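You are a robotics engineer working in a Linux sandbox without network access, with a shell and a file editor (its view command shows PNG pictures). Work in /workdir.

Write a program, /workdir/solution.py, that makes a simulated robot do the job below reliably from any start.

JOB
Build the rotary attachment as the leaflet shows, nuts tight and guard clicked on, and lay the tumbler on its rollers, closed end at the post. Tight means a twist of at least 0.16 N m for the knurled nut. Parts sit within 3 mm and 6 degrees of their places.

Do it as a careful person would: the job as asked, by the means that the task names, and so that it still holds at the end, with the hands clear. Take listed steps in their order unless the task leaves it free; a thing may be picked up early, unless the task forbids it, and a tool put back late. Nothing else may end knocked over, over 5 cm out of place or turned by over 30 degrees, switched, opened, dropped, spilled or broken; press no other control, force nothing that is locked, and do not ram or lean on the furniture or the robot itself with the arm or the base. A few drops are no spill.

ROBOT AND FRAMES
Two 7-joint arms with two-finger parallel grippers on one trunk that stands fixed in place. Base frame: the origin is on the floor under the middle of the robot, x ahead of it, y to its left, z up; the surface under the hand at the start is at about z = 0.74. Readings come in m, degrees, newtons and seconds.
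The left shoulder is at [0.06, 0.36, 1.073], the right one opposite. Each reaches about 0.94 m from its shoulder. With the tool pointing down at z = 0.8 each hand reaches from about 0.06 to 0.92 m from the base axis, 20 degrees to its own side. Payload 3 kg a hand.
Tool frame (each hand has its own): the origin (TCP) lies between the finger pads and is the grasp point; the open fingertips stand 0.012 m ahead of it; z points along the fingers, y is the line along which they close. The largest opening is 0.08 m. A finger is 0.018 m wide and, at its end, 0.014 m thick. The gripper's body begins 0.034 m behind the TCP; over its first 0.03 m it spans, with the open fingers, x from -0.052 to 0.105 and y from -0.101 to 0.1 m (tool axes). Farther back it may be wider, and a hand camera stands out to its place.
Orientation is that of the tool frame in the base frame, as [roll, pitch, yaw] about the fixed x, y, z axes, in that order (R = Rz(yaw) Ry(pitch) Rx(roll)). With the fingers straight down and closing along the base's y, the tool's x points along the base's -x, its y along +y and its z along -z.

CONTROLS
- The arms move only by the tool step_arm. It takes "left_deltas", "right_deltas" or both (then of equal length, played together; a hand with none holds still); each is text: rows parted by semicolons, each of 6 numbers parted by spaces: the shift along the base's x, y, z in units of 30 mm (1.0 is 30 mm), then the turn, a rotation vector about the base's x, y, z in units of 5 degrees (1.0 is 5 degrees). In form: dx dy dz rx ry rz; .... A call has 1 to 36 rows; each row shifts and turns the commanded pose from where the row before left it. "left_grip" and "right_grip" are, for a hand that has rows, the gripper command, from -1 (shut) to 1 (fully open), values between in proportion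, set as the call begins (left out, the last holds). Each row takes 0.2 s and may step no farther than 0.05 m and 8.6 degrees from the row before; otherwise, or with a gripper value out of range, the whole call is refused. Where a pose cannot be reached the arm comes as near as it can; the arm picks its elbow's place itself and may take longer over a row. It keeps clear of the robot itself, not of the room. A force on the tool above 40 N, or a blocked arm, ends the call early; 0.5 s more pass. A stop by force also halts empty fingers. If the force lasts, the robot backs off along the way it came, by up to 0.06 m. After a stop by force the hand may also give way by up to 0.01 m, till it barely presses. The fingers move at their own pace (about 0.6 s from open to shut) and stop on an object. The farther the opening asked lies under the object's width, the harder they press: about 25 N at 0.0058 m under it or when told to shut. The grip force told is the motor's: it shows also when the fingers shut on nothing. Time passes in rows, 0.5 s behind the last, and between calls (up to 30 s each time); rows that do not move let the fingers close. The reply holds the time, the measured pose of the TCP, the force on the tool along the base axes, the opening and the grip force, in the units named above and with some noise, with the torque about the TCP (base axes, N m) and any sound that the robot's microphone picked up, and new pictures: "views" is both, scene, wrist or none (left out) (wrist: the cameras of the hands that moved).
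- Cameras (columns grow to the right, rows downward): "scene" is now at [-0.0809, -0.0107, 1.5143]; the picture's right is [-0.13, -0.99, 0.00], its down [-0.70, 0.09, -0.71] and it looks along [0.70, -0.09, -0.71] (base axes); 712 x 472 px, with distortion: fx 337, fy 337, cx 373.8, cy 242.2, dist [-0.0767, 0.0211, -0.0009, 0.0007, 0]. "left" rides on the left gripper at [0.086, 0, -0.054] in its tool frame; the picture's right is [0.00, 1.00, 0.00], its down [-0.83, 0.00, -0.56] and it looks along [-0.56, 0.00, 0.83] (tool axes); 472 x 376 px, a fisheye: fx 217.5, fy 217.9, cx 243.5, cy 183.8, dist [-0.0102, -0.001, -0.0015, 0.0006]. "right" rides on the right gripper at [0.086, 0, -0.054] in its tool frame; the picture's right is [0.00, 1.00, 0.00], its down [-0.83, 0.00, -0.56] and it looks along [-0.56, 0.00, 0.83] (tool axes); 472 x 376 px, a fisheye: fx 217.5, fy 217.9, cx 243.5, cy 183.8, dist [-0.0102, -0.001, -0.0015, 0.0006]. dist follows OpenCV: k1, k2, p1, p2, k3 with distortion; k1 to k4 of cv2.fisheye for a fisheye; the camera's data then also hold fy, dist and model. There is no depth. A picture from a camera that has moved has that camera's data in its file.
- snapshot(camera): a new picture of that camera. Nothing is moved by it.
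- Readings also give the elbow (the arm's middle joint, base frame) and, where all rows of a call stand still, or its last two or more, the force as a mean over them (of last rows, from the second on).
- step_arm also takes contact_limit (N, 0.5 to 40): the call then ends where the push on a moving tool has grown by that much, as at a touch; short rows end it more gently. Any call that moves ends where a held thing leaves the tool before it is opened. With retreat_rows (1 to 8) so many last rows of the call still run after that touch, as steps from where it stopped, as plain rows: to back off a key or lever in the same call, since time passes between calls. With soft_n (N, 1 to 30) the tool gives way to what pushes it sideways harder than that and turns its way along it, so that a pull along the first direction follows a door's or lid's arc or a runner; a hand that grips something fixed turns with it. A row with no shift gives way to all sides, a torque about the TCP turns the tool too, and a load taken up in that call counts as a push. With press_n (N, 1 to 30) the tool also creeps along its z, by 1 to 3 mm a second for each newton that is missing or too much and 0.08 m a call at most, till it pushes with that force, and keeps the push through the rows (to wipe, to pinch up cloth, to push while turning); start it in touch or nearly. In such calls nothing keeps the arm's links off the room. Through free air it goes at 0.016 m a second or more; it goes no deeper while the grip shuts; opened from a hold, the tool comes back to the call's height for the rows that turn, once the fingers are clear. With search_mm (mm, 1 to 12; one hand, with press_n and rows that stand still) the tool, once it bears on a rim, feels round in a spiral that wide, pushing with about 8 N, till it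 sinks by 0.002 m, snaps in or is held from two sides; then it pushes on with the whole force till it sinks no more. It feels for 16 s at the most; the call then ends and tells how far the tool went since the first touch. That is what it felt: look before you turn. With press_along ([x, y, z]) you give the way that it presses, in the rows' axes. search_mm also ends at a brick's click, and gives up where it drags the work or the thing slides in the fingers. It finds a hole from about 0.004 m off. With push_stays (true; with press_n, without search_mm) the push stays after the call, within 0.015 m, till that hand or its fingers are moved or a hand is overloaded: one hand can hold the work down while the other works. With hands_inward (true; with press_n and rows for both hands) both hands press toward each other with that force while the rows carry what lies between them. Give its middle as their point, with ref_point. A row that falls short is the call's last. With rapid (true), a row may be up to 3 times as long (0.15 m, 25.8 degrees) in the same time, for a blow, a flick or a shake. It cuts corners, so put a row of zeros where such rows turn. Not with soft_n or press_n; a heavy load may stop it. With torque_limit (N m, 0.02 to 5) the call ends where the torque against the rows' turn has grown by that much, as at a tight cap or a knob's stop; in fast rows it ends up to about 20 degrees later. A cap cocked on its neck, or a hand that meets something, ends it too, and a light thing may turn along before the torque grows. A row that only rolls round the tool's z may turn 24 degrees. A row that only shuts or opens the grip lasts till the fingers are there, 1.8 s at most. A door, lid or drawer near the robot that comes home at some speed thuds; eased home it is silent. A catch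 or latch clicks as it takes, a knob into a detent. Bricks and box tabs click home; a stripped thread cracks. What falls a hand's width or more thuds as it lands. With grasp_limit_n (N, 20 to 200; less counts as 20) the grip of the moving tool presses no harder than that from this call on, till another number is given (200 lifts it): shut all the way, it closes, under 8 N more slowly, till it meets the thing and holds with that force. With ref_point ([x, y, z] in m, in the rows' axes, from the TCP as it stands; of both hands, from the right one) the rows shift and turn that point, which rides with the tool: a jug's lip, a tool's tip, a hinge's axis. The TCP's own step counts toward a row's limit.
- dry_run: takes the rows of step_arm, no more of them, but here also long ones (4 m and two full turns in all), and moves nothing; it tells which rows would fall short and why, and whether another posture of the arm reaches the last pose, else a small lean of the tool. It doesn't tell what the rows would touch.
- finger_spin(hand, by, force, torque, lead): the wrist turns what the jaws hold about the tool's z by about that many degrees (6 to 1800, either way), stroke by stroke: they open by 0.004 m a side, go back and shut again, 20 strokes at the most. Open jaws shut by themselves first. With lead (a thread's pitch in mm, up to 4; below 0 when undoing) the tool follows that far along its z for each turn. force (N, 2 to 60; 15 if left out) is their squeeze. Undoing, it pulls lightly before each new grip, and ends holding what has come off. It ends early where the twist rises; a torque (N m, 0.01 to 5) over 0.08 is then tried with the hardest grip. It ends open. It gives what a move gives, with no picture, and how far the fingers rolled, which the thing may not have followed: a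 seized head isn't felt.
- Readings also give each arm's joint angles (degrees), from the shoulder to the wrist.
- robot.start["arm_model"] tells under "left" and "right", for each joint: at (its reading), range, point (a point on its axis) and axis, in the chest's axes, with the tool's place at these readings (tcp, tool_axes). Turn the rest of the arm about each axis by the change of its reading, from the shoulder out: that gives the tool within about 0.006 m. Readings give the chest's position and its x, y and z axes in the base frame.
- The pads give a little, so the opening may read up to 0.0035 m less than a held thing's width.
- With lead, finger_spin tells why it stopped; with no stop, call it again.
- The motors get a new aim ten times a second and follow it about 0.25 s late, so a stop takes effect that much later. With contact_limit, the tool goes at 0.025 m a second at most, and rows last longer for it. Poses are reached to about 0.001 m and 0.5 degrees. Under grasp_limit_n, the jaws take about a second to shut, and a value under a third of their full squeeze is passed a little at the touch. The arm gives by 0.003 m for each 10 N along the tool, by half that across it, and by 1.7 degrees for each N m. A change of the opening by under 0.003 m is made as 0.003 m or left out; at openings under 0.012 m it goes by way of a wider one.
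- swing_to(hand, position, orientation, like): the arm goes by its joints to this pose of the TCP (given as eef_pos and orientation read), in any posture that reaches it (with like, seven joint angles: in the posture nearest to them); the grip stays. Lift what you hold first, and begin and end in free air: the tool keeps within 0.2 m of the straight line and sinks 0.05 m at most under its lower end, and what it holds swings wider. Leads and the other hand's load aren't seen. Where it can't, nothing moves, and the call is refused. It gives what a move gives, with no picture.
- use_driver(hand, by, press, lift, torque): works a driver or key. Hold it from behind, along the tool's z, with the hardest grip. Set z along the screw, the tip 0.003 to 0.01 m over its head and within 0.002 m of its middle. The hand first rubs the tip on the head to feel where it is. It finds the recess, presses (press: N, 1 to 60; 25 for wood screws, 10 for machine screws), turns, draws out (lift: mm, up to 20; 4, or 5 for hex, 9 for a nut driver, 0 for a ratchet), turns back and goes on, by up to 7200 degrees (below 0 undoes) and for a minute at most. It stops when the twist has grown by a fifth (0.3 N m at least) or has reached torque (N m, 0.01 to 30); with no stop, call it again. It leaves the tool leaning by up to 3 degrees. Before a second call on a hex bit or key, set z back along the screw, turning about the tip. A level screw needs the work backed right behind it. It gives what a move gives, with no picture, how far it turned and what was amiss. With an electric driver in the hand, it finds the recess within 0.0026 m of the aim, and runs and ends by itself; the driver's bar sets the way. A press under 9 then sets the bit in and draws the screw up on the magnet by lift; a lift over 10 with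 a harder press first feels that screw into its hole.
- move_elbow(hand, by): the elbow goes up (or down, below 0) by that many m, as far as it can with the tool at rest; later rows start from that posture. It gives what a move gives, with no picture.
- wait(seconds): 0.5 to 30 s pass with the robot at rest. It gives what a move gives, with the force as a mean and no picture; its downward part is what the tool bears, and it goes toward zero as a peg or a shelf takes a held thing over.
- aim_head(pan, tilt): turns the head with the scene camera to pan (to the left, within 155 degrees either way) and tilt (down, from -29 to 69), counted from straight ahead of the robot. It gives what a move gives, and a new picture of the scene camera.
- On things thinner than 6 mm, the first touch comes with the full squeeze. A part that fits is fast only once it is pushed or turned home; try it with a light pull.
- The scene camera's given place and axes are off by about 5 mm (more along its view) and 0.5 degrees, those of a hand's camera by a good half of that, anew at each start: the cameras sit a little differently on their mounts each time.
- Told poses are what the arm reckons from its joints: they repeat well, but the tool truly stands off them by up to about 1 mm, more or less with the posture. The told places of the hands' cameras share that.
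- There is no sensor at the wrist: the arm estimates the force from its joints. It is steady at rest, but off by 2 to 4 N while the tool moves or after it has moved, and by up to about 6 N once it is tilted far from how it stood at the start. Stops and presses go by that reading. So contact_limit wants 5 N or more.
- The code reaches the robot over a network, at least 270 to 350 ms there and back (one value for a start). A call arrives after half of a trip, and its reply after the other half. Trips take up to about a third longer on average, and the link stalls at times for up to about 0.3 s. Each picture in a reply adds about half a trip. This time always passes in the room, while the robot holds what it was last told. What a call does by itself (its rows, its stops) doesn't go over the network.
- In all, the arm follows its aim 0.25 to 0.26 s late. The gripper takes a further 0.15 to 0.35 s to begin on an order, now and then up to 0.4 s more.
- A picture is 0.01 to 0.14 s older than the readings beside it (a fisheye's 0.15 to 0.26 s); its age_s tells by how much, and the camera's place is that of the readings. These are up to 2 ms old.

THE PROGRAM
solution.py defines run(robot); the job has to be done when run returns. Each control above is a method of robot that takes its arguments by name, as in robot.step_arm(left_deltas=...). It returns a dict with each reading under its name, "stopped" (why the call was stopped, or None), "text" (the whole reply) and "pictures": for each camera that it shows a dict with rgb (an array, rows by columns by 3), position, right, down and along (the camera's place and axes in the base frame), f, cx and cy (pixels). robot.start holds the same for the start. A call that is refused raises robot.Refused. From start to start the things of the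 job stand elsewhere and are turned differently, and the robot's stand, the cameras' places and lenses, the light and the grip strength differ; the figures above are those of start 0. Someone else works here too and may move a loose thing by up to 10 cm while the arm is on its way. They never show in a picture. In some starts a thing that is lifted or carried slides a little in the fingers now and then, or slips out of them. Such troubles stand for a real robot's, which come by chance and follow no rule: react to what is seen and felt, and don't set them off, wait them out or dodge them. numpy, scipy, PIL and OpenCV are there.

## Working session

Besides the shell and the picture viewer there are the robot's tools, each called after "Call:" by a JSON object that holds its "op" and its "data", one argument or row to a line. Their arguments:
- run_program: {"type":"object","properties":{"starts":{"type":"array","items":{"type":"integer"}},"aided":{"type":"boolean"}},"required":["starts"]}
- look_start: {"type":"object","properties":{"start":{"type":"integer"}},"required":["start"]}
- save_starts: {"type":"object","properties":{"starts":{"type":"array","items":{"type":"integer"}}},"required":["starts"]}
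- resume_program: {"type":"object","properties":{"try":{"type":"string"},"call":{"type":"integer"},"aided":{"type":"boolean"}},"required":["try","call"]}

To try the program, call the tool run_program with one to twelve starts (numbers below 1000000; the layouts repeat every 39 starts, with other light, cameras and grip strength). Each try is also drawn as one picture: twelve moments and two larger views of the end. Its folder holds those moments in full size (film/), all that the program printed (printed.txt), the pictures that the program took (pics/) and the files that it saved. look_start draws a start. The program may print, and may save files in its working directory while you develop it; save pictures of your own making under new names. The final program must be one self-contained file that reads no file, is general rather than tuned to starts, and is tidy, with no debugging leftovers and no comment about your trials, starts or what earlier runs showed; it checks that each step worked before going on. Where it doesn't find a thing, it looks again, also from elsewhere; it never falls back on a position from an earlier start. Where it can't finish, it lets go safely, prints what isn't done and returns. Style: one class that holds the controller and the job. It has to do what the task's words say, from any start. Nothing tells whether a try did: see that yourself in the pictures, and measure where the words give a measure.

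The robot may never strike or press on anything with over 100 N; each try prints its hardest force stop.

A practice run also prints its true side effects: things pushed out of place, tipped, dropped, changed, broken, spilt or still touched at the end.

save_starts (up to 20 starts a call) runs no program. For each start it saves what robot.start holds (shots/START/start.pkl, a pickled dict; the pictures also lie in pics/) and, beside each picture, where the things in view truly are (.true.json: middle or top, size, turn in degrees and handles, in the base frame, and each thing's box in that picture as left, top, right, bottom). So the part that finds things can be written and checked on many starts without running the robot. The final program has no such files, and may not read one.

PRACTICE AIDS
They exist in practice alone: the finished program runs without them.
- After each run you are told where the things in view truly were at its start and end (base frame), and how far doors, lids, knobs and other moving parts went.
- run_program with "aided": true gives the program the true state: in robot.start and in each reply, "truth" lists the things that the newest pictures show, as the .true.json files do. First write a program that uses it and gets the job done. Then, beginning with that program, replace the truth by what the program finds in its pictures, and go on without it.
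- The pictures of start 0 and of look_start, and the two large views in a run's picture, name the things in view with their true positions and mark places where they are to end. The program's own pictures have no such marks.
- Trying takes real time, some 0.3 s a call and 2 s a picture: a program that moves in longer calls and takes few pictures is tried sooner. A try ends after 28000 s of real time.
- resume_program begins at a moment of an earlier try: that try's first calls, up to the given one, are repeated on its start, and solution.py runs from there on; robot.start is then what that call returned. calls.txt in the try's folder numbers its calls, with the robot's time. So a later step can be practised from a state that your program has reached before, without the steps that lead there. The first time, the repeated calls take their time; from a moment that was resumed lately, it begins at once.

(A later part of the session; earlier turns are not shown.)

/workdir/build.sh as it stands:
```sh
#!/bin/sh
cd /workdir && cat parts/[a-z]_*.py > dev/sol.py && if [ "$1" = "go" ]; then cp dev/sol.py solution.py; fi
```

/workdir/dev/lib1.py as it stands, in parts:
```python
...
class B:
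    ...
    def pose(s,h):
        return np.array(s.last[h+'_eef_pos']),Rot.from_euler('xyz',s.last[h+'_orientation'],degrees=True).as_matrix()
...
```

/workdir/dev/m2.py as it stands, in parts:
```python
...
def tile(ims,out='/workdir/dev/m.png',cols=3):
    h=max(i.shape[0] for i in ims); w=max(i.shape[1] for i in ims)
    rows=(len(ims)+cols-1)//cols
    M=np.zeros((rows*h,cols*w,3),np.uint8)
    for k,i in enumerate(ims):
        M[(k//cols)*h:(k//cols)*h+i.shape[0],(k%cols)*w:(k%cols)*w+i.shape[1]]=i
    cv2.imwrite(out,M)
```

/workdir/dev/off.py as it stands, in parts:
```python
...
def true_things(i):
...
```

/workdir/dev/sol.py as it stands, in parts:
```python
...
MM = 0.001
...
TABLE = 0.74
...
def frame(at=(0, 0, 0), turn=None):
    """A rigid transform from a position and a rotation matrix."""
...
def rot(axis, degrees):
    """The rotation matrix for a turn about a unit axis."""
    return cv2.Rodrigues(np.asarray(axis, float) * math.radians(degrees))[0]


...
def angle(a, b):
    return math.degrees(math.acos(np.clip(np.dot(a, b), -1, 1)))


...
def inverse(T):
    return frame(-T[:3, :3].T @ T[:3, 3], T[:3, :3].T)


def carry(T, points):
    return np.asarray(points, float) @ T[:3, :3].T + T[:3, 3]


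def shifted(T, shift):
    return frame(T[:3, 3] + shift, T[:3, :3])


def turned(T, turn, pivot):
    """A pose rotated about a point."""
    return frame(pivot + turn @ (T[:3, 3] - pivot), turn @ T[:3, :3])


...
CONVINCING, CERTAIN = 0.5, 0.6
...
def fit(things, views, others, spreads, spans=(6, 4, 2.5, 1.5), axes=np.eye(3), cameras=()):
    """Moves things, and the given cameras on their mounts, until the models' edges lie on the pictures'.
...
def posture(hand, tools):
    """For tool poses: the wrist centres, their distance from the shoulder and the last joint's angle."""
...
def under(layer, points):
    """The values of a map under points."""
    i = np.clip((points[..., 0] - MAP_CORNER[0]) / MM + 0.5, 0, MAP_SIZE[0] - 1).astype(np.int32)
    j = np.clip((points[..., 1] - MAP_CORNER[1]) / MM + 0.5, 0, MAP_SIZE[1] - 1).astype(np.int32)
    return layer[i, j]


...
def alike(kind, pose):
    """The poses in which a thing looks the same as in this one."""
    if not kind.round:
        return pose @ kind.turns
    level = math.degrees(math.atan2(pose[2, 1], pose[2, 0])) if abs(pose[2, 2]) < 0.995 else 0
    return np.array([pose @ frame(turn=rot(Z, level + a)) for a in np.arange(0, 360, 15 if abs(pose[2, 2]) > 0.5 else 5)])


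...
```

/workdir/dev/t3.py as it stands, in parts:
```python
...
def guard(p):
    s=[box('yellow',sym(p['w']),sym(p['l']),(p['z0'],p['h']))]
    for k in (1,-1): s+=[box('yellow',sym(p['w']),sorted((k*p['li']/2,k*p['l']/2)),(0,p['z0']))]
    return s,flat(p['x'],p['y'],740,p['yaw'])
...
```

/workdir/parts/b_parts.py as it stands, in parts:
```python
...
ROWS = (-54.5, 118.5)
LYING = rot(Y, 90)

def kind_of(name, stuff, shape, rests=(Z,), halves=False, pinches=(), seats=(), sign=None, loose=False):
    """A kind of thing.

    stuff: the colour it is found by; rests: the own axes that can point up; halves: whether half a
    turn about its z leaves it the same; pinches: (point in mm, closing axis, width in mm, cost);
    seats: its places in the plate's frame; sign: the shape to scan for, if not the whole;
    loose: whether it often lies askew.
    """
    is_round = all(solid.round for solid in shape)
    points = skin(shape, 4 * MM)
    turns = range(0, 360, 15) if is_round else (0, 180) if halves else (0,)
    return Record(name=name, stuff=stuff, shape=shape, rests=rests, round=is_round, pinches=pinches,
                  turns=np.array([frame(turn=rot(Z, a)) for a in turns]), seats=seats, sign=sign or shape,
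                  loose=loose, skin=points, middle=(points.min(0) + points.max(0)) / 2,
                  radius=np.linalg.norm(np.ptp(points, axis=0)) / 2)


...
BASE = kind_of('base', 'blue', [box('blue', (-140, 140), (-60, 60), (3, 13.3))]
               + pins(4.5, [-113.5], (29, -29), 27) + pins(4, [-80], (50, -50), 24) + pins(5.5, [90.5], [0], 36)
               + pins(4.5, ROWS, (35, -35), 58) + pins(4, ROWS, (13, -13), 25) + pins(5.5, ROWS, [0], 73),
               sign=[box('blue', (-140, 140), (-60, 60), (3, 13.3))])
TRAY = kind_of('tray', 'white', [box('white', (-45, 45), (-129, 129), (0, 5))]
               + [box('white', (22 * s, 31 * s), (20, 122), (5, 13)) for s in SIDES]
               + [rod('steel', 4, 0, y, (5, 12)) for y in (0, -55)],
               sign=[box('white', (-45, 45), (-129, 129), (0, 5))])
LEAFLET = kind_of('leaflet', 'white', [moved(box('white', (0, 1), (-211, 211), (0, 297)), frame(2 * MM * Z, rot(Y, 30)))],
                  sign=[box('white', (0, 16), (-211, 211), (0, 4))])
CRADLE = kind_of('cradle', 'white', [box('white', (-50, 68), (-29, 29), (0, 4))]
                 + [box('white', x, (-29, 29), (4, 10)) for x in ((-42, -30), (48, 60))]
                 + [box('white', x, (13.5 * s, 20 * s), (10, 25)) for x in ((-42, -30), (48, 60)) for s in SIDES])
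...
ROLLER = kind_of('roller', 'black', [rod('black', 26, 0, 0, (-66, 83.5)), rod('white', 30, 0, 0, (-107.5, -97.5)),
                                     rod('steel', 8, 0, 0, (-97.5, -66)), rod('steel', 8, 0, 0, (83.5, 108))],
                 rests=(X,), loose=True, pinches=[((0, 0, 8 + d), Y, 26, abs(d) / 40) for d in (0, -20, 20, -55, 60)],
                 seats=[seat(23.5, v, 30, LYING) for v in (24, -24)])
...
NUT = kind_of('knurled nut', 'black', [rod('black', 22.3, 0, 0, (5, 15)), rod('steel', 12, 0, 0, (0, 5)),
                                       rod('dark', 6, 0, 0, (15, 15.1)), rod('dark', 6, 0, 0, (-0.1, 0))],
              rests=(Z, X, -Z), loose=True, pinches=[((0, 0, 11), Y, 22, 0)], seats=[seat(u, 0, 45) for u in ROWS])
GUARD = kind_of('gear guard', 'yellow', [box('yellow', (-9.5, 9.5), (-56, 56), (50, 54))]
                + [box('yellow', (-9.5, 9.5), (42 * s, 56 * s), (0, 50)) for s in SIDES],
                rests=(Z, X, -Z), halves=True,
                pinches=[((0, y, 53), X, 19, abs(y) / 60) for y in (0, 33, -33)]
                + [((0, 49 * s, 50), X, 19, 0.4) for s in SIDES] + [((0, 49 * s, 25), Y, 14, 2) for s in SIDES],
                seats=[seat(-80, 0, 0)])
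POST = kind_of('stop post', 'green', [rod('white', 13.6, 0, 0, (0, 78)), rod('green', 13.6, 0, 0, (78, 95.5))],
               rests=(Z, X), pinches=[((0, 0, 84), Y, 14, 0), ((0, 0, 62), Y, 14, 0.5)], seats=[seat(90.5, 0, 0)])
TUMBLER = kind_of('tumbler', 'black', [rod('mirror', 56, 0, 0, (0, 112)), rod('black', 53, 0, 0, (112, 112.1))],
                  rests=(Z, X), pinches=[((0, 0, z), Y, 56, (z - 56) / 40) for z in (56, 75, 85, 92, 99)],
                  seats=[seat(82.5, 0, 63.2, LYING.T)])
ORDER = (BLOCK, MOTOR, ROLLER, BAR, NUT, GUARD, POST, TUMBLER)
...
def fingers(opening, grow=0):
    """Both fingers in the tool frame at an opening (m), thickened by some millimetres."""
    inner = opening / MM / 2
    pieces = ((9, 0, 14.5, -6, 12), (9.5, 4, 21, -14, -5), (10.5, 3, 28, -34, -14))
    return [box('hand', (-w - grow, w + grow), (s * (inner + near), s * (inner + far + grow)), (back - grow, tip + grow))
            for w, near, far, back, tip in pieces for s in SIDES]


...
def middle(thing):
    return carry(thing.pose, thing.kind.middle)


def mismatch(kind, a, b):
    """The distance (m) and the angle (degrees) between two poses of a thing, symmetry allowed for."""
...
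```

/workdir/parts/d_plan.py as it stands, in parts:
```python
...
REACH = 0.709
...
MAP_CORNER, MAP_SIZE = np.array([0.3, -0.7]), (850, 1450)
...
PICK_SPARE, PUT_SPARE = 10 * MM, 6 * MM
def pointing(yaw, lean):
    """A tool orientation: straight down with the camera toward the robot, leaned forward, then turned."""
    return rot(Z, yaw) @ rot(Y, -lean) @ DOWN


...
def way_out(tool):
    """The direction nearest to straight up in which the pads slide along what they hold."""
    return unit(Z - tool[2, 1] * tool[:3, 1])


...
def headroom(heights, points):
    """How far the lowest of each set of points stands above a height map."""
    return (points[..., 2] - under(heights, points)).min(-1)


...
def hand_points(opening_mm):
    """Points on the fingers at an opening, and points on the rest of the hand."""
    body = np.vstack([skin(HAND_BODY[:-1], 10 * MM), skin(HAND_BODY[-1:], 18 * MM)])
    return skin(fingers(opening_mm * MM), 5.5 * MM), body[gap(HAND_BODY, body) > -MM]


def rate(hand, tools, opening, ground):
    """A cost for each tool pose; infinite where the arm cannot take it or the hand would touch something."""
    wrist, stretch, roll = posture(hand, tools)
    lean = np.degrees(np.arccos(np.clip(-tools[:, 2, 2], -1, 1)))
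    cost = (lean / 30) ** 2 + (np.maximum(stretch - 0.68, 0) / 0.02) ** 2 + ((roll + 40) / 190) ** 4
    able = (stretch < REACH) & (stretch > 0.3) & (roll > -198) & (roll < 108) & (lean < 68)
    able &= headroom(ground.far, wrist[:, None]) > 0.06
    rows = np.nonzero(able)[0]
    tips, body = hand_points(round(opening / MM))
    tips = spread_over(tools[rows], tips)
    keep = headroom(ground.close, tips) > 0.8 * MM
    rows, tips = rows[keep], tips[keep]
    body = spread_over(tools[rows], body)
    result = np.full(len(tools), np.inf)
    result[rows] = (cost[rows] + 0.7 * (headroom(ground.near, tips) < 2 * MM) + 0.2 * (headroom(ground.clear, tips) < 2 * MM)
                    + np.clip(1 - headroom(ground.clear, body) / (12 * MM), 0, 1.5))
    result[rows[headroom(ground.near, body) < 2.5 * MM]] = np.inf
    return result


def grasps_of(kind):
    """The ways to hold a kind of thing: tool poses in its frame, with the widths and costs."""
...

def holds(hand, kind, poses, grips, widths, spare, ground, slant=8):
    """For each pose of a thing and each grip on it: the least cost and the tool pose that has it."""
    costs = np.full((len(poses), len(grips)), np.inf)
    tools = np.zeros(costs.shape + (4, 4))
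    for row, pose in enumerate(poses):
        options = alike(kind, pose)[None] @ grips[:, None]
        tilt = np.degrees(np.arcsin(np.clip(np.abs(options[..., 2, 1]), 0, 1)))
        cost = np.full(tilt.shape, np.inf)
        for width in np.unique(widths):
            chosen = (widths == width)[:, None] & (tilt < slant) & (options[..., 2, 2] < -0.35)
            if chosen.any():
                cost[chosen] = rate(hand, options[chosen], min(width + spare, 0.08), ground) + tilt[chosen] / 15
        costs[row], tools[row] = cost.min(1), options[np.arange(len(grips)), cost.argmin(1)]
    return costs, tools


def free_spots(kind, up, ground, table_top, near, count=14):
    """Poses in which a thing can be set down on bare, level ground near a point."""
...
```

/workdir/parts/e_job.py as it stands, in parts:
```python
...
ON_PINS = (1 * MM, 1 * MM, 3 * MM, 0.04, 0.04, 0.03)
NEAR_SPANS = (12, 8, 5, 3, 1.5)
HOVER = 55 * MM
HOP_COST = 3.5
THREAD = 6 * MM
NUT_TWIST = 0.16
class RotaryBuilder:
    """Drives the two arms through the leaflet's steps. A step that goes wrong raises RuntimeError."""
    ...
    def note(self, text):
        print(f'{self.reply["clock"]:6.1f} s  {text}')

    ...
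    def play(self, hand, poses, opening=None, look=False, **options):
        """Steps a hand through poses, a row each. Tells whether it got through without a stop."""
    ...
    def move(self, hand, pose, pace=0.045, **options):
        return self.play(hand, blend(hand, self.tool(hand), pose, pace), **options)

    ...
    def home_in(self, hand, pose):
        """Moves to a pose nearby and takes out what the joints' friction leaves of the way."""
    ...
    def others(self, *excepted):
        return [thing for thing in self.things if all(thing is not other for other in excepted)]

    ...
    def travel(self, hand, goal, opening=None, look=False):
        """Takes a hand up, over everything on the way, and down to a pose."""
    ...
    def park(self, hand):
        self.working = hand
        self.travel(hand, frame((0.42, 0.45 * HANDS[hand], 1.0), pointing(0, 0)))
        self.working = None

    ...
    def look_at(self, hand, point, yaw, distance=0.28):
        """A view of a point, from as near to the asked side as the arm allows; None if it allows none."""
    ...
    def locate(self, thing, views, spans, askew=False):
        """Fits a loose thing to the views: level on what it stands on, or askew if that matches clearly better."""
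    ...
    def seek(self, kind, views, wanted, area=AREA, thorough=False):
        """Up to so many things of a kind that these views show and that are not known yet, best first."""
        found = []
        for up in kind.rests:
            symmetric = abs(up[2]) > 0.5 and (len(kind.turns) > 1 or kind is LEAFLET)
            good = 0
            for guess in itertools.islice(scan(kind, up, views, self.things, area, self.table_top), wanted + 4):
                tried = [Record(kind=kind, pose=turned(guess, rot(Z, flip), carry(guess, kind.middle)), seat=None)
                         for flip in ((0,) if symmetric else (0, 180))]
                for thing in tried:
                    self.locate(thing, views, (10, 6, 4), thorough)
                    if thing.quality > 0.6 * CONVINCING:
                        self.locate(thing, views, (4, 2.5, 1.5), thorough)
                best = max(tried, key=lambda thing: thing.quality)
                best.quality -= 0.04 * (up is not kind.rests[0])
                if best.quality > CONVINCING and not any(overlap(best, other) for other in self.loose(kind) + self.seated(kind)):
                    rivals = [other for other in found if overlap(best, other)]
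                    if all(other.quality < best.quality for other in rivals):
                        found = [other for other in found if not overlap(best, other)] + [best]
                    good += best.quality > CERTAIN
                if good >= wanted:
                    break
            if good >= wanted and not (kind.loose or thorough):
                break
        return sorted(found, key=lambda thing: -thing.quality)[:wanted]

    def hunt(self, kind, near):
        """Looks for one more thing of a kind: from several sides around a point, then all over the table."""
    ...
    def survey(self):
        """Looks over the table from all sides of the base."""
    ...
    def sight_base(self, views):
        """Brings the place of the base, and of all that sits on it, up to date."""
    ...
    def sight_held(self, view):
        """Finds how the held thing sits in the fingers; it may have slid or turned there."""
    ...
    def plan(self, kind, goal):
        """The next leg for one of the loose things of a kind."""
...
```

```bash
cd /workdir; cat > parts/f_job.py <<'E'
    def hold(self, hand, kind, pose, grip, opening, ground):
        """The best tool pose that holds a thing in this pose with this grip; None if there is none."""
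        costs, tools = holds(hand, kind, [pose], grip[None], np.array([opening]), 0, ground, slant=12)
        return tools[0, 0] if np.isfinite(costs[0, 0]) else None

    # Handling

    def take(self, leg):
        """Looks at a thing from just above and grips it. Tells False if it lay otherwise than the leg needs."""
        hand, thing, kind = leg.hand, leg.thing, leg.thing.kind
        grip, width = grasps_of(kind).tool[leg.grasp], grasps_of(kind).width[leg.grasp]
        opening = min(width + PICK_SPARE, 0.08)
        tool = self.hold(hand, kind, thing.pose, grip, opening, leg.ground)
        expected = thing.pose = tool @ inverse(grip)
        self.travel(hand, shifted(tool, HOVER * way_out(tool)), opening, look=True)
        self.confirm(thing, self.view(hand))
        tool = thing.pose @ grip
        distance, turn = mismatch(kind, expected, thing.pose)
        if thing.quality < CONVINCING or distance > 0.01 or turn > 15 or np.isinf(rate(hand, tool[None], opening, leg.ground, 1)[0]):
            return False
        self.move(hand, shifted(tool, 0.6 * HOVER * way_out(tool)), 0.02)
        if not self.move(hand, tool, 0.007, contact_limit=9) and self.tool(hand)[2, 3] > tool[2, 3] + 2 * MM:
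            raise RuntimeError(f'the fingers met something on the way down to the {kind.name}')
        self.grip(hand, 0)
        if not width - 3.5 * MM < self.opening(hand) < width + 2 * MM:
            raise RuntimeError(f'the fingers did not close on the {kind.name} as they should')
        slack = (inverse(self.tool(hand)) @ tool)[:3, 3] * [1, 0, 1]
        thing.in_hand, thing.width, self.held = shifted(inverse(grip), slack), width, thing
        return True

    def confirm(self, thing, view):
        """Fits a loose thing to a near view; if the view does not show it there, it is sought anew."""
        expected = thing.pose
        self.locate(thing, [view], NEAR_SPANS)
        if thing.quality < CONVINCING:
            self.note(f'the {thing.kind.name} is not where it was; looking for it')
            self.things = self.others(thing)
            self.hunt(thing.kind, carry(expected, thing.kind.middle))

    def let_go(self, hand):
        """Opens the fingers a little and draws them up, for a look at what they held."""
        self.held = None
        self.grip(hand, min(self.opening(hand) + PUT_SPARE + 0.5 * MM, 0.08))
        tool = self.tool(hand)
        if not self.move(hand, shifted(tool, HOVER * way_out(tool)), 0.025, look=True):
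            raise RuntimeError(f'the {hand} hand was stopped as it let go: {self.reply["stopped"]}')
        return self.view(hand)

    def set_down(self, hand, spots, ground):
        """Stands the held thing on the first of some spots that the hand can serve."""
        thing = self.held
        for spot in spots:
            if (tool := self.hold(hand, thing.kind, spot, inverse(thing.in_hand), thing.width + PUT_SPARE, ground)) is not None:
                self.travel(hand, shifted(tool, 0.018 * Z))
                self.move(hand, shifted(tool, -0.5 * MM * Z), 0.004, contact_limit=6)
                self.confirm(thing, self.let_go(hand))
                return True
        return False

    def insert(self, leg):
        """Carries the held thing over its place, lines it up by sight and lowers it there."""
        hand, thing, kind, ground = leg.hand, self.held, self.held.kind, leg.ground
        opening = thing.width + PUT_SPARE
        tool = self.hold(hand, kind, leg.target, inverse(thing.in_hand), opening - 2 * MM, ground)
        if tool is None:
            raise RuntimeError(f'the {kind.name} cannot go to its place as it is held')
        seat = inverse(self.base.pose) @ tool @ thing.in_hand
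        entry = shifted(seat, kind.entry)
        points = carry(self.base.pose @ entry, kind.skin)
        high, gate = 8 * MM - headroom(ground.near, points), 4 * MM - headroom(ground.close, points)

        def aim(place, lift):
            return shifted(self.base.pose @ place @ inverse(thing.in_hand), lift * Z)

        for attempt in range(3):
            for lift in (high, high, high, gate + 4 * MM):
                if lift == high and np.linalg.norm(self.tool(hand)[:3, 3] - aim(entry, high)[:3, 3]) < 4 * MM:
                    continue
                if lift == high or high > lift + 0.012:
                    self.travel(hand, aim(entry, lift), look=True)
                    view = self.view(hand)
                    self.sight_held(view)
                    if not self.sight_base([view]):
                        raise RuntimeError('the base is not seen clearly')
            if np.isinf(rate(hand, aim(seat, MM)[None], opening - 2 * MM, self.ground(strangers=False), 1)[0]):
                raise RuntimeError(f'the {kind.name} has slid too far in the fingers')
            self.home_in(hand, aim(entry, gate))
            if kind is TUMBLER:
                self.move(hand, aim(seat, gate), 0.004, contact_limit=6)
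            end = aim(entry if kind is NUT else seat, -0.5 * MM)
            self.move(hand, end, 0.007, contact_limit=8, **({'soft_n': 3} if attempt == 2 else {}))
            short = self.tool(hand)[2, 3] - end[2, 3]
            if short < 3 * MM:
                return seat
            self.note(f'the {kind.name} stopped {short / MM:.0f} mm above its place')
            self.move(hand, shifted(self.tool(hand), (high + 5 * MM - short) * Z), 0.02)
        raise RuntimeError(f'the {kind.name} does not go in')

    def sits(self, thing, seat, views):
        """Whether the views show a thing in its seat; its pose is brought up to date either way."""
        thing.pose = self.base.pose @ seat
        self.sight_base(views)
        seen = Record(kind=thing.kind, pose=self.base.pose @ seat)
        fit([seen], views, self.others(thing), [ON_PINS], (10, 6, 4, 2.5, 1.5))
        distance, turn = mismatch(thing.kind, seen.pose, self.base.pose @ seat)
        thing.pose, thing.quality, thing.off = seen.pose, seen.quality, distance
        return seen.quality > 0.85 * CONVINCING and distance < 2.5 * MM and turn < 5

    def recover(self):
        """Brings the working hand back to being empty and clear after a step went wrong."""
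        hand, thing = self.working, self.held
        if hand is None:
            return
        if thing is None:
            self.let_go(hand)
        elif self.opening(hand) < thing.width - 5 * MM:
            self.held, self.things = None, self.others(thing)
            self.hunt(thing.kind, middle(thing))
        else:
            ground, near = self.ground(), np.array([0.68, 0.1 * HANDS[hand]])
            spots = [spot for up in thing.kind.rests for spot in free_spots(thing.kind, up, ground, self.table_top, near)]
            if not self.set_down(hand, spots, ground):
                raise RuntimeError(f'there is no place to put the {thing.kind.name} down')

    # The leaflet's steps

    def mount(self, kind, seat):
        """Brings one loose thing of a kind into a seat."""
        for _ in range(12):
            try:
                leg = self.plan(kind, self.base.pose @ shifted(seat, kind.entry * (kind is NUT)))
                if not self.take(leg):
                    continue
                thing = self.held
                if not leg.final:
                    if not self.set_down(leg.hand, [leg.target], leg.ground):
                        raise RuntimeError(f'the {kind.name} cannot be put down as it is held')
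                    continue
                leg.target = self.base.pose @ seat
                place = self.insert(leg)
                start = shifted(place, kind.entry * (kind is NUT))
                if self.sits(thing, start, [self.let_go(leg.hand)]) or self.sits(thing, start, self.look_around(thing)):
                    thing.seat = place
                    return thing
                self.note(f'the {kind.name} does not sit in its place')
                self.things = self.others(thing)
                self.hunt(kind, middle(thing))
            except RuntimeError as trouble:
                self.note(trouble)
                self.recover()
        raise RuntimeError(f'the {kind.name} could not be mounted')

    def look_around(self, thing):
        """Two near views of a thing on the base."""
        return [view for yaw in (-45, 45) if (view := self.look_at(self.working, middle(thing), yaw, 0.17))]

    def strokes(self, nut):
        """The hand and the tool poses, first to last, of the longest clockwise stroke on a seated nut."""
        ground, grasps = self.ground(nut), grasps_of(NUT)
        upright = frame(nut.pose[:3, 3])
        options = []
        for hand, grip, cost in ((h, g, c) for h in HANDS for g, c in zip(grasps.tool, grasps.cost) if g[2, 2] < -0.75):
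            tools = np.array([upright @ frame(turn=rot(Z, -yaw)) @ grip for yaw in range(0, 720, 10)])
            able = np.tile(np.isfinite(rate(hand, tools[:36], 0.031, ground)), 2)
            first, length = max(((i, np.argmin(np.r_[able[i:i + 28], False])) for i in range(36)), key=lambda run: run[1])
            options.append((200 / max(length - 1, 0.01) + 4 * cost + 6 * (1 + grip[2, 2]) + 0.5 * (hand != self.working),
                            hand, tools[first:first + length]))
        _, hand, tools = min(options, key=lambda option: option[0])
        if len(tools) < 4:
            raise RuntimeError('no hand has room to turn the nut')
        return hand, tools

    def twist(self, hand, tools, squeeze):
        """Grips the nut at the first pose and turns it through the others."""
        self.grip(hand, squeeze)
        if not 0.019 < self.opening(hand) < 0.0245:
            raise RuntimeError('the fingers did not close on the nut as they should')
        self.play(hand, tools[1:])

    def tighten(self, nut):
        """Runs a nut down its stud, then turns it with the hardest grip until it resists as a tight nut does."""
        hand, arc = self.strokes(nut)
        fine = [pose for a, b in zip(arc, arc[1:]) for pose in (turned(a, rot(Z, -5), nut.pose[:3, 3]), b)]
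        sweep = 10 * (len(arc) - 1)
        height = THREAD
        self.travel(hand, shifted(arc[0], (height + 0.02) * Z), 0.031)
        self.home_in(hand, shifted(arc[0], (height + 0.012) * Z))
        self.move(hand, shifted(arc[0], height * Z), 0.005, contact_limit=9)
        turns = 0
        while turns < THREAD / MM + 0.3:
            heights = np.maximum(height - np.linspace(0, sweep / 360, len(fine) + 1) * MM, 0)
            self.twist(hand, [shifted(tool, h * Z) for tool, h in zip([arc[0]] + fine, heights)], 0.0195)
            height, turns = heights[-1], turns + sweep / 360
            self.grip(hand, 0.031)
            self.play(hand, [shifted(tool, height * Z) for tool in fine[-2::-1] + [arc[0]]])
        twists = []
        for attempt in range(3):
            self.twist(hand, [arc[0]] + fine[:12], 0)
            self.grip(hand, 0.031)
            self.play(hand, fine[:12][-2::-1] + [arc[0]])
            for step in range(min(6, len(arc) - 1)):
                self.twist(hand, [self.tool(hand), fine[2 * step], arc[step + 1]], 0)
                self.play(hand, [self.tool(hand)] * 3)
                held = self.reply[f'{hand}_wrist_torque'][2]
                self.grip(hand, 0.031, rows=4)
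                twists.append(held - self.reply[f'{hand}_wrist_torque'][2])
                if sum(twist >= NUT_TWIST for twist in twists) >= 2:
                    break
            self.note(f'nut twists {np.round(twists, 2)}')
            if sum(twist >= NUT_TWIST for twist in twists) >= 2:
                break
            self.move(hand, arc[0])
        if not self.sits(nut, nut.seat, [self.let_go(hand)]):
            raise RuntimeError('the nut is not down on its bar')

    def click(self, guard):
        """Presses the guard home with shut fingers."""
        top, ground = carry(guard.pose, (0, 0, 54 * MM)), self.ground()
        tips = hand_points(0)[0]
        tips = tips[tips[:, 2] > 0.011]
        options = []
        for hand in HANDS:
            turns = [pointing(yaw, lean) for yaw in range(0, 360, 15) for lean in (0, 10, 20, 30)]
            lowest = [(spots := tips @ R.T)[spots[:, 2] < spots[:, 2].min() + 0.5 * MM].mean(0) for R in turns]
            tools = np.array([frame(top + 4 * MM * Z - low, R) for R, low in zip(turns, lowest)])
            costs = rate(hand, tools, 0, ground) + 8 * (1 + tools[:, 2, 2]) + 0.3 * (hand != self.working)
            options.append((costs.min(), hand, tools[costs.argmin()]))
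        cost, hand, tool = min(options, key=lambda option: option[0])
        if np.isinf(cost):
            raise RuntimeError('no hand can press the guard')
        self.travel(hand, shifted(tool, 0.01 * Z), 0)
        self.grip(hand, 0)
        self.home_in(hand, tool)
        give = -0.15 * MM * (Z + tool[2, 2] * tool[:3, 2])
        for force in range(6, 37, 3):
            self.move(hand, shifted(tool, force * give - 4 * MM * Z), 0.002)
            self.note(f'press {force} {self.reply[hand + "_contact_force"]} {self.reply[hand + "_eef_pos"]} {self.reply.get("sound")}')
            if 'click' in self.reply['text'] or self.reply['stopped']:
                self.note(self.reply['text'])
                break
        self.move(hand, shifted(tool, HOVER * Z), look=True)

    def build(self):
        self.survey()
        for kind in ORDER:
            for seat in sorted(kind.seats, key=lambda seat: -(self.base.pose @ seat)[0, 3]):
                thing = self.mount(kind, seat)
                if kind is NUT:
                    self.tighten(thing)
                if kind is GUARD:
                    self.click(thing)
                self.note(f'{kind.name}: done')
        self.park(self.working)


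def run(robot):
    RotaryBuilder(robot).build()
E
python - <<'E'
p='/workdir/parts/b_parts.py'; s=open(p).read()
s=s.replace("sign=None, loose=False):","sign=None, loose=False, entry=(0, 0, 0)):")
s=s.replace("    loose: whether it often lies askew.\n","    loose: whether it often lies askew; entry: where it is lowered to, from its seat, in mm.\n")
s=s.replace("loose=loose, skin=points,","loose=loose, entry=np.array(entry) * MM, skin=points,\n                  pivot=next(solid for solid in shape if solid.stuff == stuff).pose[:3, 3],")
s=s.replace("seats=[seat(u, 0, 45) for u in ROWS])","seats=[seat(u, 0, 45) for u in ROWS], entry=(0, 0, 6))")
s=s.replace("seats=[seat(82.5, 0, 63.2, LYING.T)])","seats=[seat(82.5, 0, 63.2, LYING.T)], entry=(-7, 0, 0))")
open(p,'w').write(s)
p='/workdir/parts/e_job.py'; s=open(p).read()
s=s.replace("turned(guess, rot(Z, flip), carry(guess, kind.middle))","turned(guess, rot(Z, flip), carry(guess, kind.pivot))")
s=s.replace("THREAD = 6 * MM","THREAD = NUT.entry[2]")
open(p,'w').write(s)
p='/workdir/parts/d_plan.py'; s=open(p).read()
s=s.replace('''def rate(hand, tools, opening, ground):
    """A cost for each tool pose; infinite where the arm cannot take it or the hand would touch something."""''','''def rate(hand, tools, opening, ground, slack=0):
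    """A cost for each tool pose; infinite where the arm cannot take it or the hand would touch something.

    A slack of 1 uses up the margins that planning keeps for what the last look may change.
    """''')
s=s.replace("able = (stretch < REACH) & (stretch > 0.3) & (roll > -198) & (roll < 108) & (lean < 68)","able = (stretch < REACH + 4 * MM * slack) & (stretch > 0.3) & (np.abs(roll + 45) < 153 + 6 * slack) & (lean < 68 + 6 * slack)")
s=s.replace("keep = headroom(ground.close, tips) > 0.8 * MM","keep = headroom(ground.bare if slack else ground.close, tips) > (0.8 - slack) * MM")
s=s.replace("headroom(ground.near, body) < 2.5 * MM]]","headroom(ground.close if slack else ground.near, body) < (2.5 - 2 * slack) * MM]]")
s=s.replace("def holds(hand, kind, poses, grips, widths, spare, ground, slant=8):","def holds(hand, kind, poses, grips, widths, spare, ground, slack=0):")
s=s.replace("(tilt < slant) & (options[..., 2, 2] < -0.35)","(tilt < 8 + 4 * slack) & (options[..., 2, 2] < -0.25)")
s=s.replace("min(width + spare, 0.08), ground)","min(width + spare, 0.08), ground, slack)")
open(p,'w').write(s)
p='/workdir/parts/f_job.py'; s=open(p).read()
s=s.replace('''        costs, tools = holds(hand, kind, [pose], grip[None], np.array([opening]), 0, ground, slant=12)
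        return tools[0, 0] if np.isfinite(costs[0, 0]) else None
''','''        for slack in (0, 1):
            costs, tools = holds(hand, kind, [pose], grip[None], np.array([opening]), 0, ground, slack)
            if np.isfinite(costs[0, 0]):
                return tools[0, 0]
        return None
''').replace("inverse(thing.in_hand), opening - 2 * MM, ground)","inverse(thing.in_hand), opening, ground)").replace("opening - 2 * MM, self.ground(","opening, self.ground(")
open(p,'w').write(s)
E
./build.sh; cd dev; cat > u4.py <<'E'
# planner on true layouts
from off import *
class Fake: start={'clock':0}
def scene(i):
    b=RotaryBuilder(Fake); T=true_things(i)
    for t in T: t.seat=None
    b.base=[t for t in T if t.kind is BASE][0]; b.base.pose[2,3]=TABLE
    post=[t for t in T if t.kind is POST][0].pose[:3,3]
    T.append(Record(kind=TRAY,pose=frame((post[0],post[1]+.105,TABLE)),seat=None))
    T.append(Record(kind=LEAFLET,pose=frame((post[0]+.25,post[1]+.055,TABLE)),seat=None))
    for r in [t for t in T if t.kind is ROLLER]: T.append(Record(kind=CRADLE,pose=frame((*r.pose[:2,3],TABLE)),seat=None))
    b.things=T; b.strangers=np.full(MAP_SIZE,TABLE,np.float32); b.table_top=np.zeros(MAP_SIZE,bool)
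    b.table_top[int((post[0]-.09-MAP_CORNER[0])/MM):int((post[0]+.4-MAP_CORNER[0])/MM),int((post[1]-.29-MAP_CORNER[1])/MM):int((post[1]+.42-MAP_CORNER[1])/MM)]=True
    return b
def lean(t): return angle(t[:3,2],-Z)
def simulate(i,verbose=False):
    b=scene(i); out=[]; t0=time.time(); legs=[]
    for kind in ORDER:
        for s in sorted(kind.seats,key=lambda s:-(b.base.pose@s)[0,3]):
            for n in range(5):
                try: leg=b.plan(kind,b.base.pose@shifted(s,kind.entry*(kind is NUT)))
                except RuntimeError as e: out.append('!!'+kind.name); break
                G=grasps_of(kind); g=G.tool[leg.grasp]; w=G.width[leg.grasp]
                a=b.hold(leg.hand,kind,leg.thing.pose,g,w+PICK_SPARE,leg.ground); c=b.hold(leg.hand,kind,leg.target,g,w+PUT_SPARE,leg.ground)
                out.append('%s%s%s%d/%d(%.0f)'%(kind.name.split()[-1][:2],'' if leg.final else '>',leg.hand[0].upper(),lean(a),lean(c),leg.cost)); legs.append((leg.hand,a,c,kind.name))
                b.working=leg.hand; leg.thing.pose=leg.target
                if leg.final:
                    leg.thing.seat=s; leg.thing.pose=b.base.pose@s
                    if kind is NUT:
                        try: h,arc=b.strokes(leg.thing); out.append('[%s%d %d]'%(h[0].upper(),lean(arc[0]),10*len(arc)-10)); legs.append((h,arc[0],arc[-1],'arc'))
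                        except RuntimeError: out.append('!!arc')
                    break
            else: out.append('!!loop')
    print(i,'%.0fs'%(time.time()-t0),' '.join(out),flush=True); return legs
if __name__=='__main__':
    import pickle
    for i in map(int,sys.argv[1:]): pickle.dump(simulate(i),open('legs%d.pkl'%i,'wb'))
E
python -c "
from off import *
for k in ORDER:
    t=time.time(); print(k.name,len(grasps_of(k).tool),'%.1f'%(time.time()-t))
"; (python u4.py 0 1 2 > o1.txt 2>&1 &  python u4.py 3 6 7 > o2.txt 2>&1; wait); cat o1.txt o2.txt
```

```text
bearing block 576 0.7
motor 300 1.0
roller 323 0.5
keeper bar 654 0.6
knurled nut 165 0.1
gear guard 648 0.5
stop post 220 0.1
tumbler 398 0.3
0 15s bl>L0/0(5) blR0/0(2) blL7/7(2) bl>L0/0(34) bl>L0/0(34) bl>L0/0(34) bl>L0/0(34) bl>L0/0(34) !!loop blL0/0(1) moL0/0(0) roR0/4(3) roR9/9(2) ba>R0/0(35) ba>R0/0(35) ba>R0/0(35) ba>R0/0(35) ba>R0/0(35) !!loop baR7/7(2) nuR0/0(1) [R14 110] nuR37/52(13) [R0 270] guR0/0(3) poR0/0(0) tuL45/45(9)
1 9s bl>L0/0(34) bl>L0/0(34) bl>L0/0(34) bl>L0/0(34) bl>L0/0(34) !!loop blL0/0(1) blL29/29(4) blL0/0(1) moL0/0(0) roL15/15(2) ro>R0/0(6) roL0/4(2) baL52/52(11) baL0/0(2) nuL3/7(2) [L29 90] nuL7/7(1) [L0 270] guL7/7(2) poL7/7(0) tuL52/37(6)
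2 4s blL15/14(2) blR15/14(4) blL7/7(1) blL15/14(2) moL7/7(1) roR22/23(10) roR7/9(3) baL7/7(2) baR7/7(2) nuL7/7(1) [L0 270] !!knurled nut guL29/29(4) poR7/7(1) tuL59/30(7)
3 15s bl>L0/0(34) bl>L0/0(34) bl>L0/0(34) bl>L0/0(34) bl>L0/0(34) !!loop blL14/14(2) blL29/29(4) blL7/7(1) mo>L52/52(15) moL0/0(0) ro>R0/4(12) roR14/15(7) roR7/9(2) baR37/37(5) baL30/29(6) nuR7/7(1) [R0 90] nuL7/7(1) [L0 270] guL22/22(3) poR7/7(1) tu>R14/14(11) tuL52/37(7)
6 15s bl>L0/0(34) bl>L0/0(34) bl>L0/0(34) bl>L0/0(34) bl>L0/0(34) !!loop blL0/0(2) bl>L0/0(34) bl>L0/0(34) bl>L0/0(34) bl>L0/0(34) bl>L0/0(34) !!loop blL0/0(1) !!motor roL23/22(5) ro>R7/7(10) roL7/9(4) ba>L0/0(35) ba>L0/0(35) ba>L0/0(35) ba>L0/0(35) ba>L0/0(35) !!loop baL0/0(2) nuL14/14(2) [L22 50] !!knurled nut guL0/0(2) poL7/7(1) tuL52/37(6)
7 16s bl>L0/0(34) bl>L0/0(34) bl>L0/0(34) bl>L0/0(34) bl>L0/0(34) !!loop blL7/7(2) bl>L0/0(34) bl>L0/0(34) bl>L0/0(34) bl>L0/0(34) bl>L0/0(34) !!loop blL0/0(1) moL0/0(0) roL15/15(8) !!roller ba>L0/0(35) ba>L0/0(35) ba>L0/0(35) ba>L0/0(35) ba>L0/0(35) !!loop baL0/0(2) nuR14/15(3) [L29 30] nu>L9/14(7) nuL0/0(0) [L0 270] guL7/7(2) poL14/14(1) tuL52/37(6)
```

```bash
cd /workdir/dev; cat > u5.py <<'E'
from u4 import *
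def why(b,kind,pose,spare,ground):
    G=grasps_of(kind); opts=alike(kind,pose)[None]@G.tool[:,None]; W=np.repeat(G.width,opts.shape[1]); C=np.repeat(G.cost,opts.shape[1]); opts=opts.reshape(-1,4,4)
    k=(np.abs(opts[:,2,1])<.14)&(opts[:,2,2]<-.37); opts,W,C=opts[k],W[k],C[k]
    for h in HANDS:
        wrist,st,roll=posture(h,opts); a=(st<REACH)&(np.abs(roll+45)<153)
        print(h,len(opts),'reach',a.sum(),'min stretch %.3f'%st.min(),end=' ')
        wf=headroom(ground.far,wrist[:,None])>0.06; print('wrist',(a&wf).sum(),end=' ')
        tp=np.array([headroom(ground.close,carry(o,hand_points(round((w+spare)/MM))[0])) for o,w in zip(opts,W)])
        bd=np.array([headroom(ground.near,carry(o,hand_points(round((w+spare)/MM))[1])) for o,w in zip(opts,W)])
        print('tips',(a&(tp>.0008)).sum(),'body',(a&(bd>.0025)).sum(),'both',(a&(tp>.0008)&(bd>.0025)).sum())
        for j in np.argsort(-np.where(a,np.minimum(tp,bd-.0017),-1))[:2]:
            P=carry(opts[j],hand_points(round((W[j]+spare)/MM))[1]); q=P[(P[:,2]-under(ground.near,P)).argmin()]
            print('    lean %.0f tips %.1f body %.1f'%(lean(opts[j]),tp[j]*1e3,bd[j]*1e3),opts[j][:3,3],'worst body pt',q,'in tool',carry(inverse(opts[j]),q)*1000)
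if __name__=='__main__':
    b=scene(1); print([say(t) for t in b.things if t.kind in (BASE,)][0])
    for t in b.things: print(say(t))
    s=sorted(BLOCK.seats,key=lambda s:-(b.base.pose@s)[0,3])[0]; print(s[:3,3]*1000)
    why(b,BLOCK,b.base.pose@s,PUT_SPARE,b.ground())
E
sed -i 's/print(\[say(t) for t in b.things if t.kind in (BASE,)\]\[0\])/pass/' u5.py; python u5.py
```

```text
base          [798. 160. 778.] yaw  -88.0 tilt   0.0 q -1.00 n -1
bearing block [854.  353.  757.5] yaw  159.0 tilt   0.0 q -1.00 n -1
bearing block [629.  372.  757.5] yaw  -12.0 tilt   0.0 q -1.00 n -1
bearing block [727.  374.  757.5] yaw  123.0 tilt   0.0 q -1.00 n -1
bearing block [590.  522.  757.5] yaw   -1.0 tilt   0.0 q -1.00 n -1
motor         [700. 469. 763.] yaw -167.0 tilt   0.0 q -1.00 n -1
roller        [ 732. -101.  763.] yaw    0.0 tilt  90.0 q -1.00 n -1
roller        [ 732. -159.  763.] yaw    0.0 tilt  90.0 q -1.00 n -1
keeper bar    [648. 290. 758.] yaw -102.0 tilt   0.0 q -1.00 n -1
keeper bar    [645. 250. 758.] yaw  -90.0 tilt   0.0 q -1.00 n -1
stop post     [645.  90. 793.] yaw    0.0 tilt   0.0 q -1.00 n -1
tumbler       [816. -35. 796.] yaw   -9.0 tilt   0.0 q -1.00 n -1
knurled nut   [611.  151.  752.5] yaw  -24.0 tilt   0.0 q -1.00 n -1
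knurled nut   [699.  138.  748.5] yaw   69.0 tilt   4.0 q -1.00 n -1
gear guard    [628.   8. 767.] yaw    6.0 tilt   0.0 q -1.00 n -1
tray          [645.  195.  746.5] yaw    0.0 tilt   0.0 q -1.00 n -1
leaflet       [969.7 145.  870.4] yaw    0.0 tilt   0.0 q -1.00 n -1
cradle        [ 740.8 -101.   752.5] yaw    0.0 tilt   0.0 q -1.00 n -1
cradle        [ 740.8 -159.   752.5] yaw    0.0 tilt   0.0 q -1.00 n -1
[118.5  24.   14. ]
left 456 reach 112 min stretch 0.654 wrist 112 tips 95 body 0 both 0
    lean 15 tips 23.4 body -34.1 [0.82 0.04 0.79] worst body pt [ 0.8  -0.05  0.82] in tool [ 21.   -93.19 -34.  ]
    lean 15 tips 23.4 body -34.1 [0.82 0.04 0.79] worst body pt [ 0.8  -0.01  0.82] in tool [-21.    53.95 -34.  ]
right 456 reach 76 min stretch 0.689 wrist 76 tips 59 body 0 both 0
    lean 30 tips 20.3 body -43.7 [0.82 0.04 0.79] worst body pt [ 0.79 -0.04  0.81] in tool [ 21.   -83.38 -34.  ]
    lean 30 tips 20.3 body -43.7 [0.82 0.04 0.79] worst body pt [ 0.79 -0.03  0.81] in tool [-21.    73.57 -34.  ]
```

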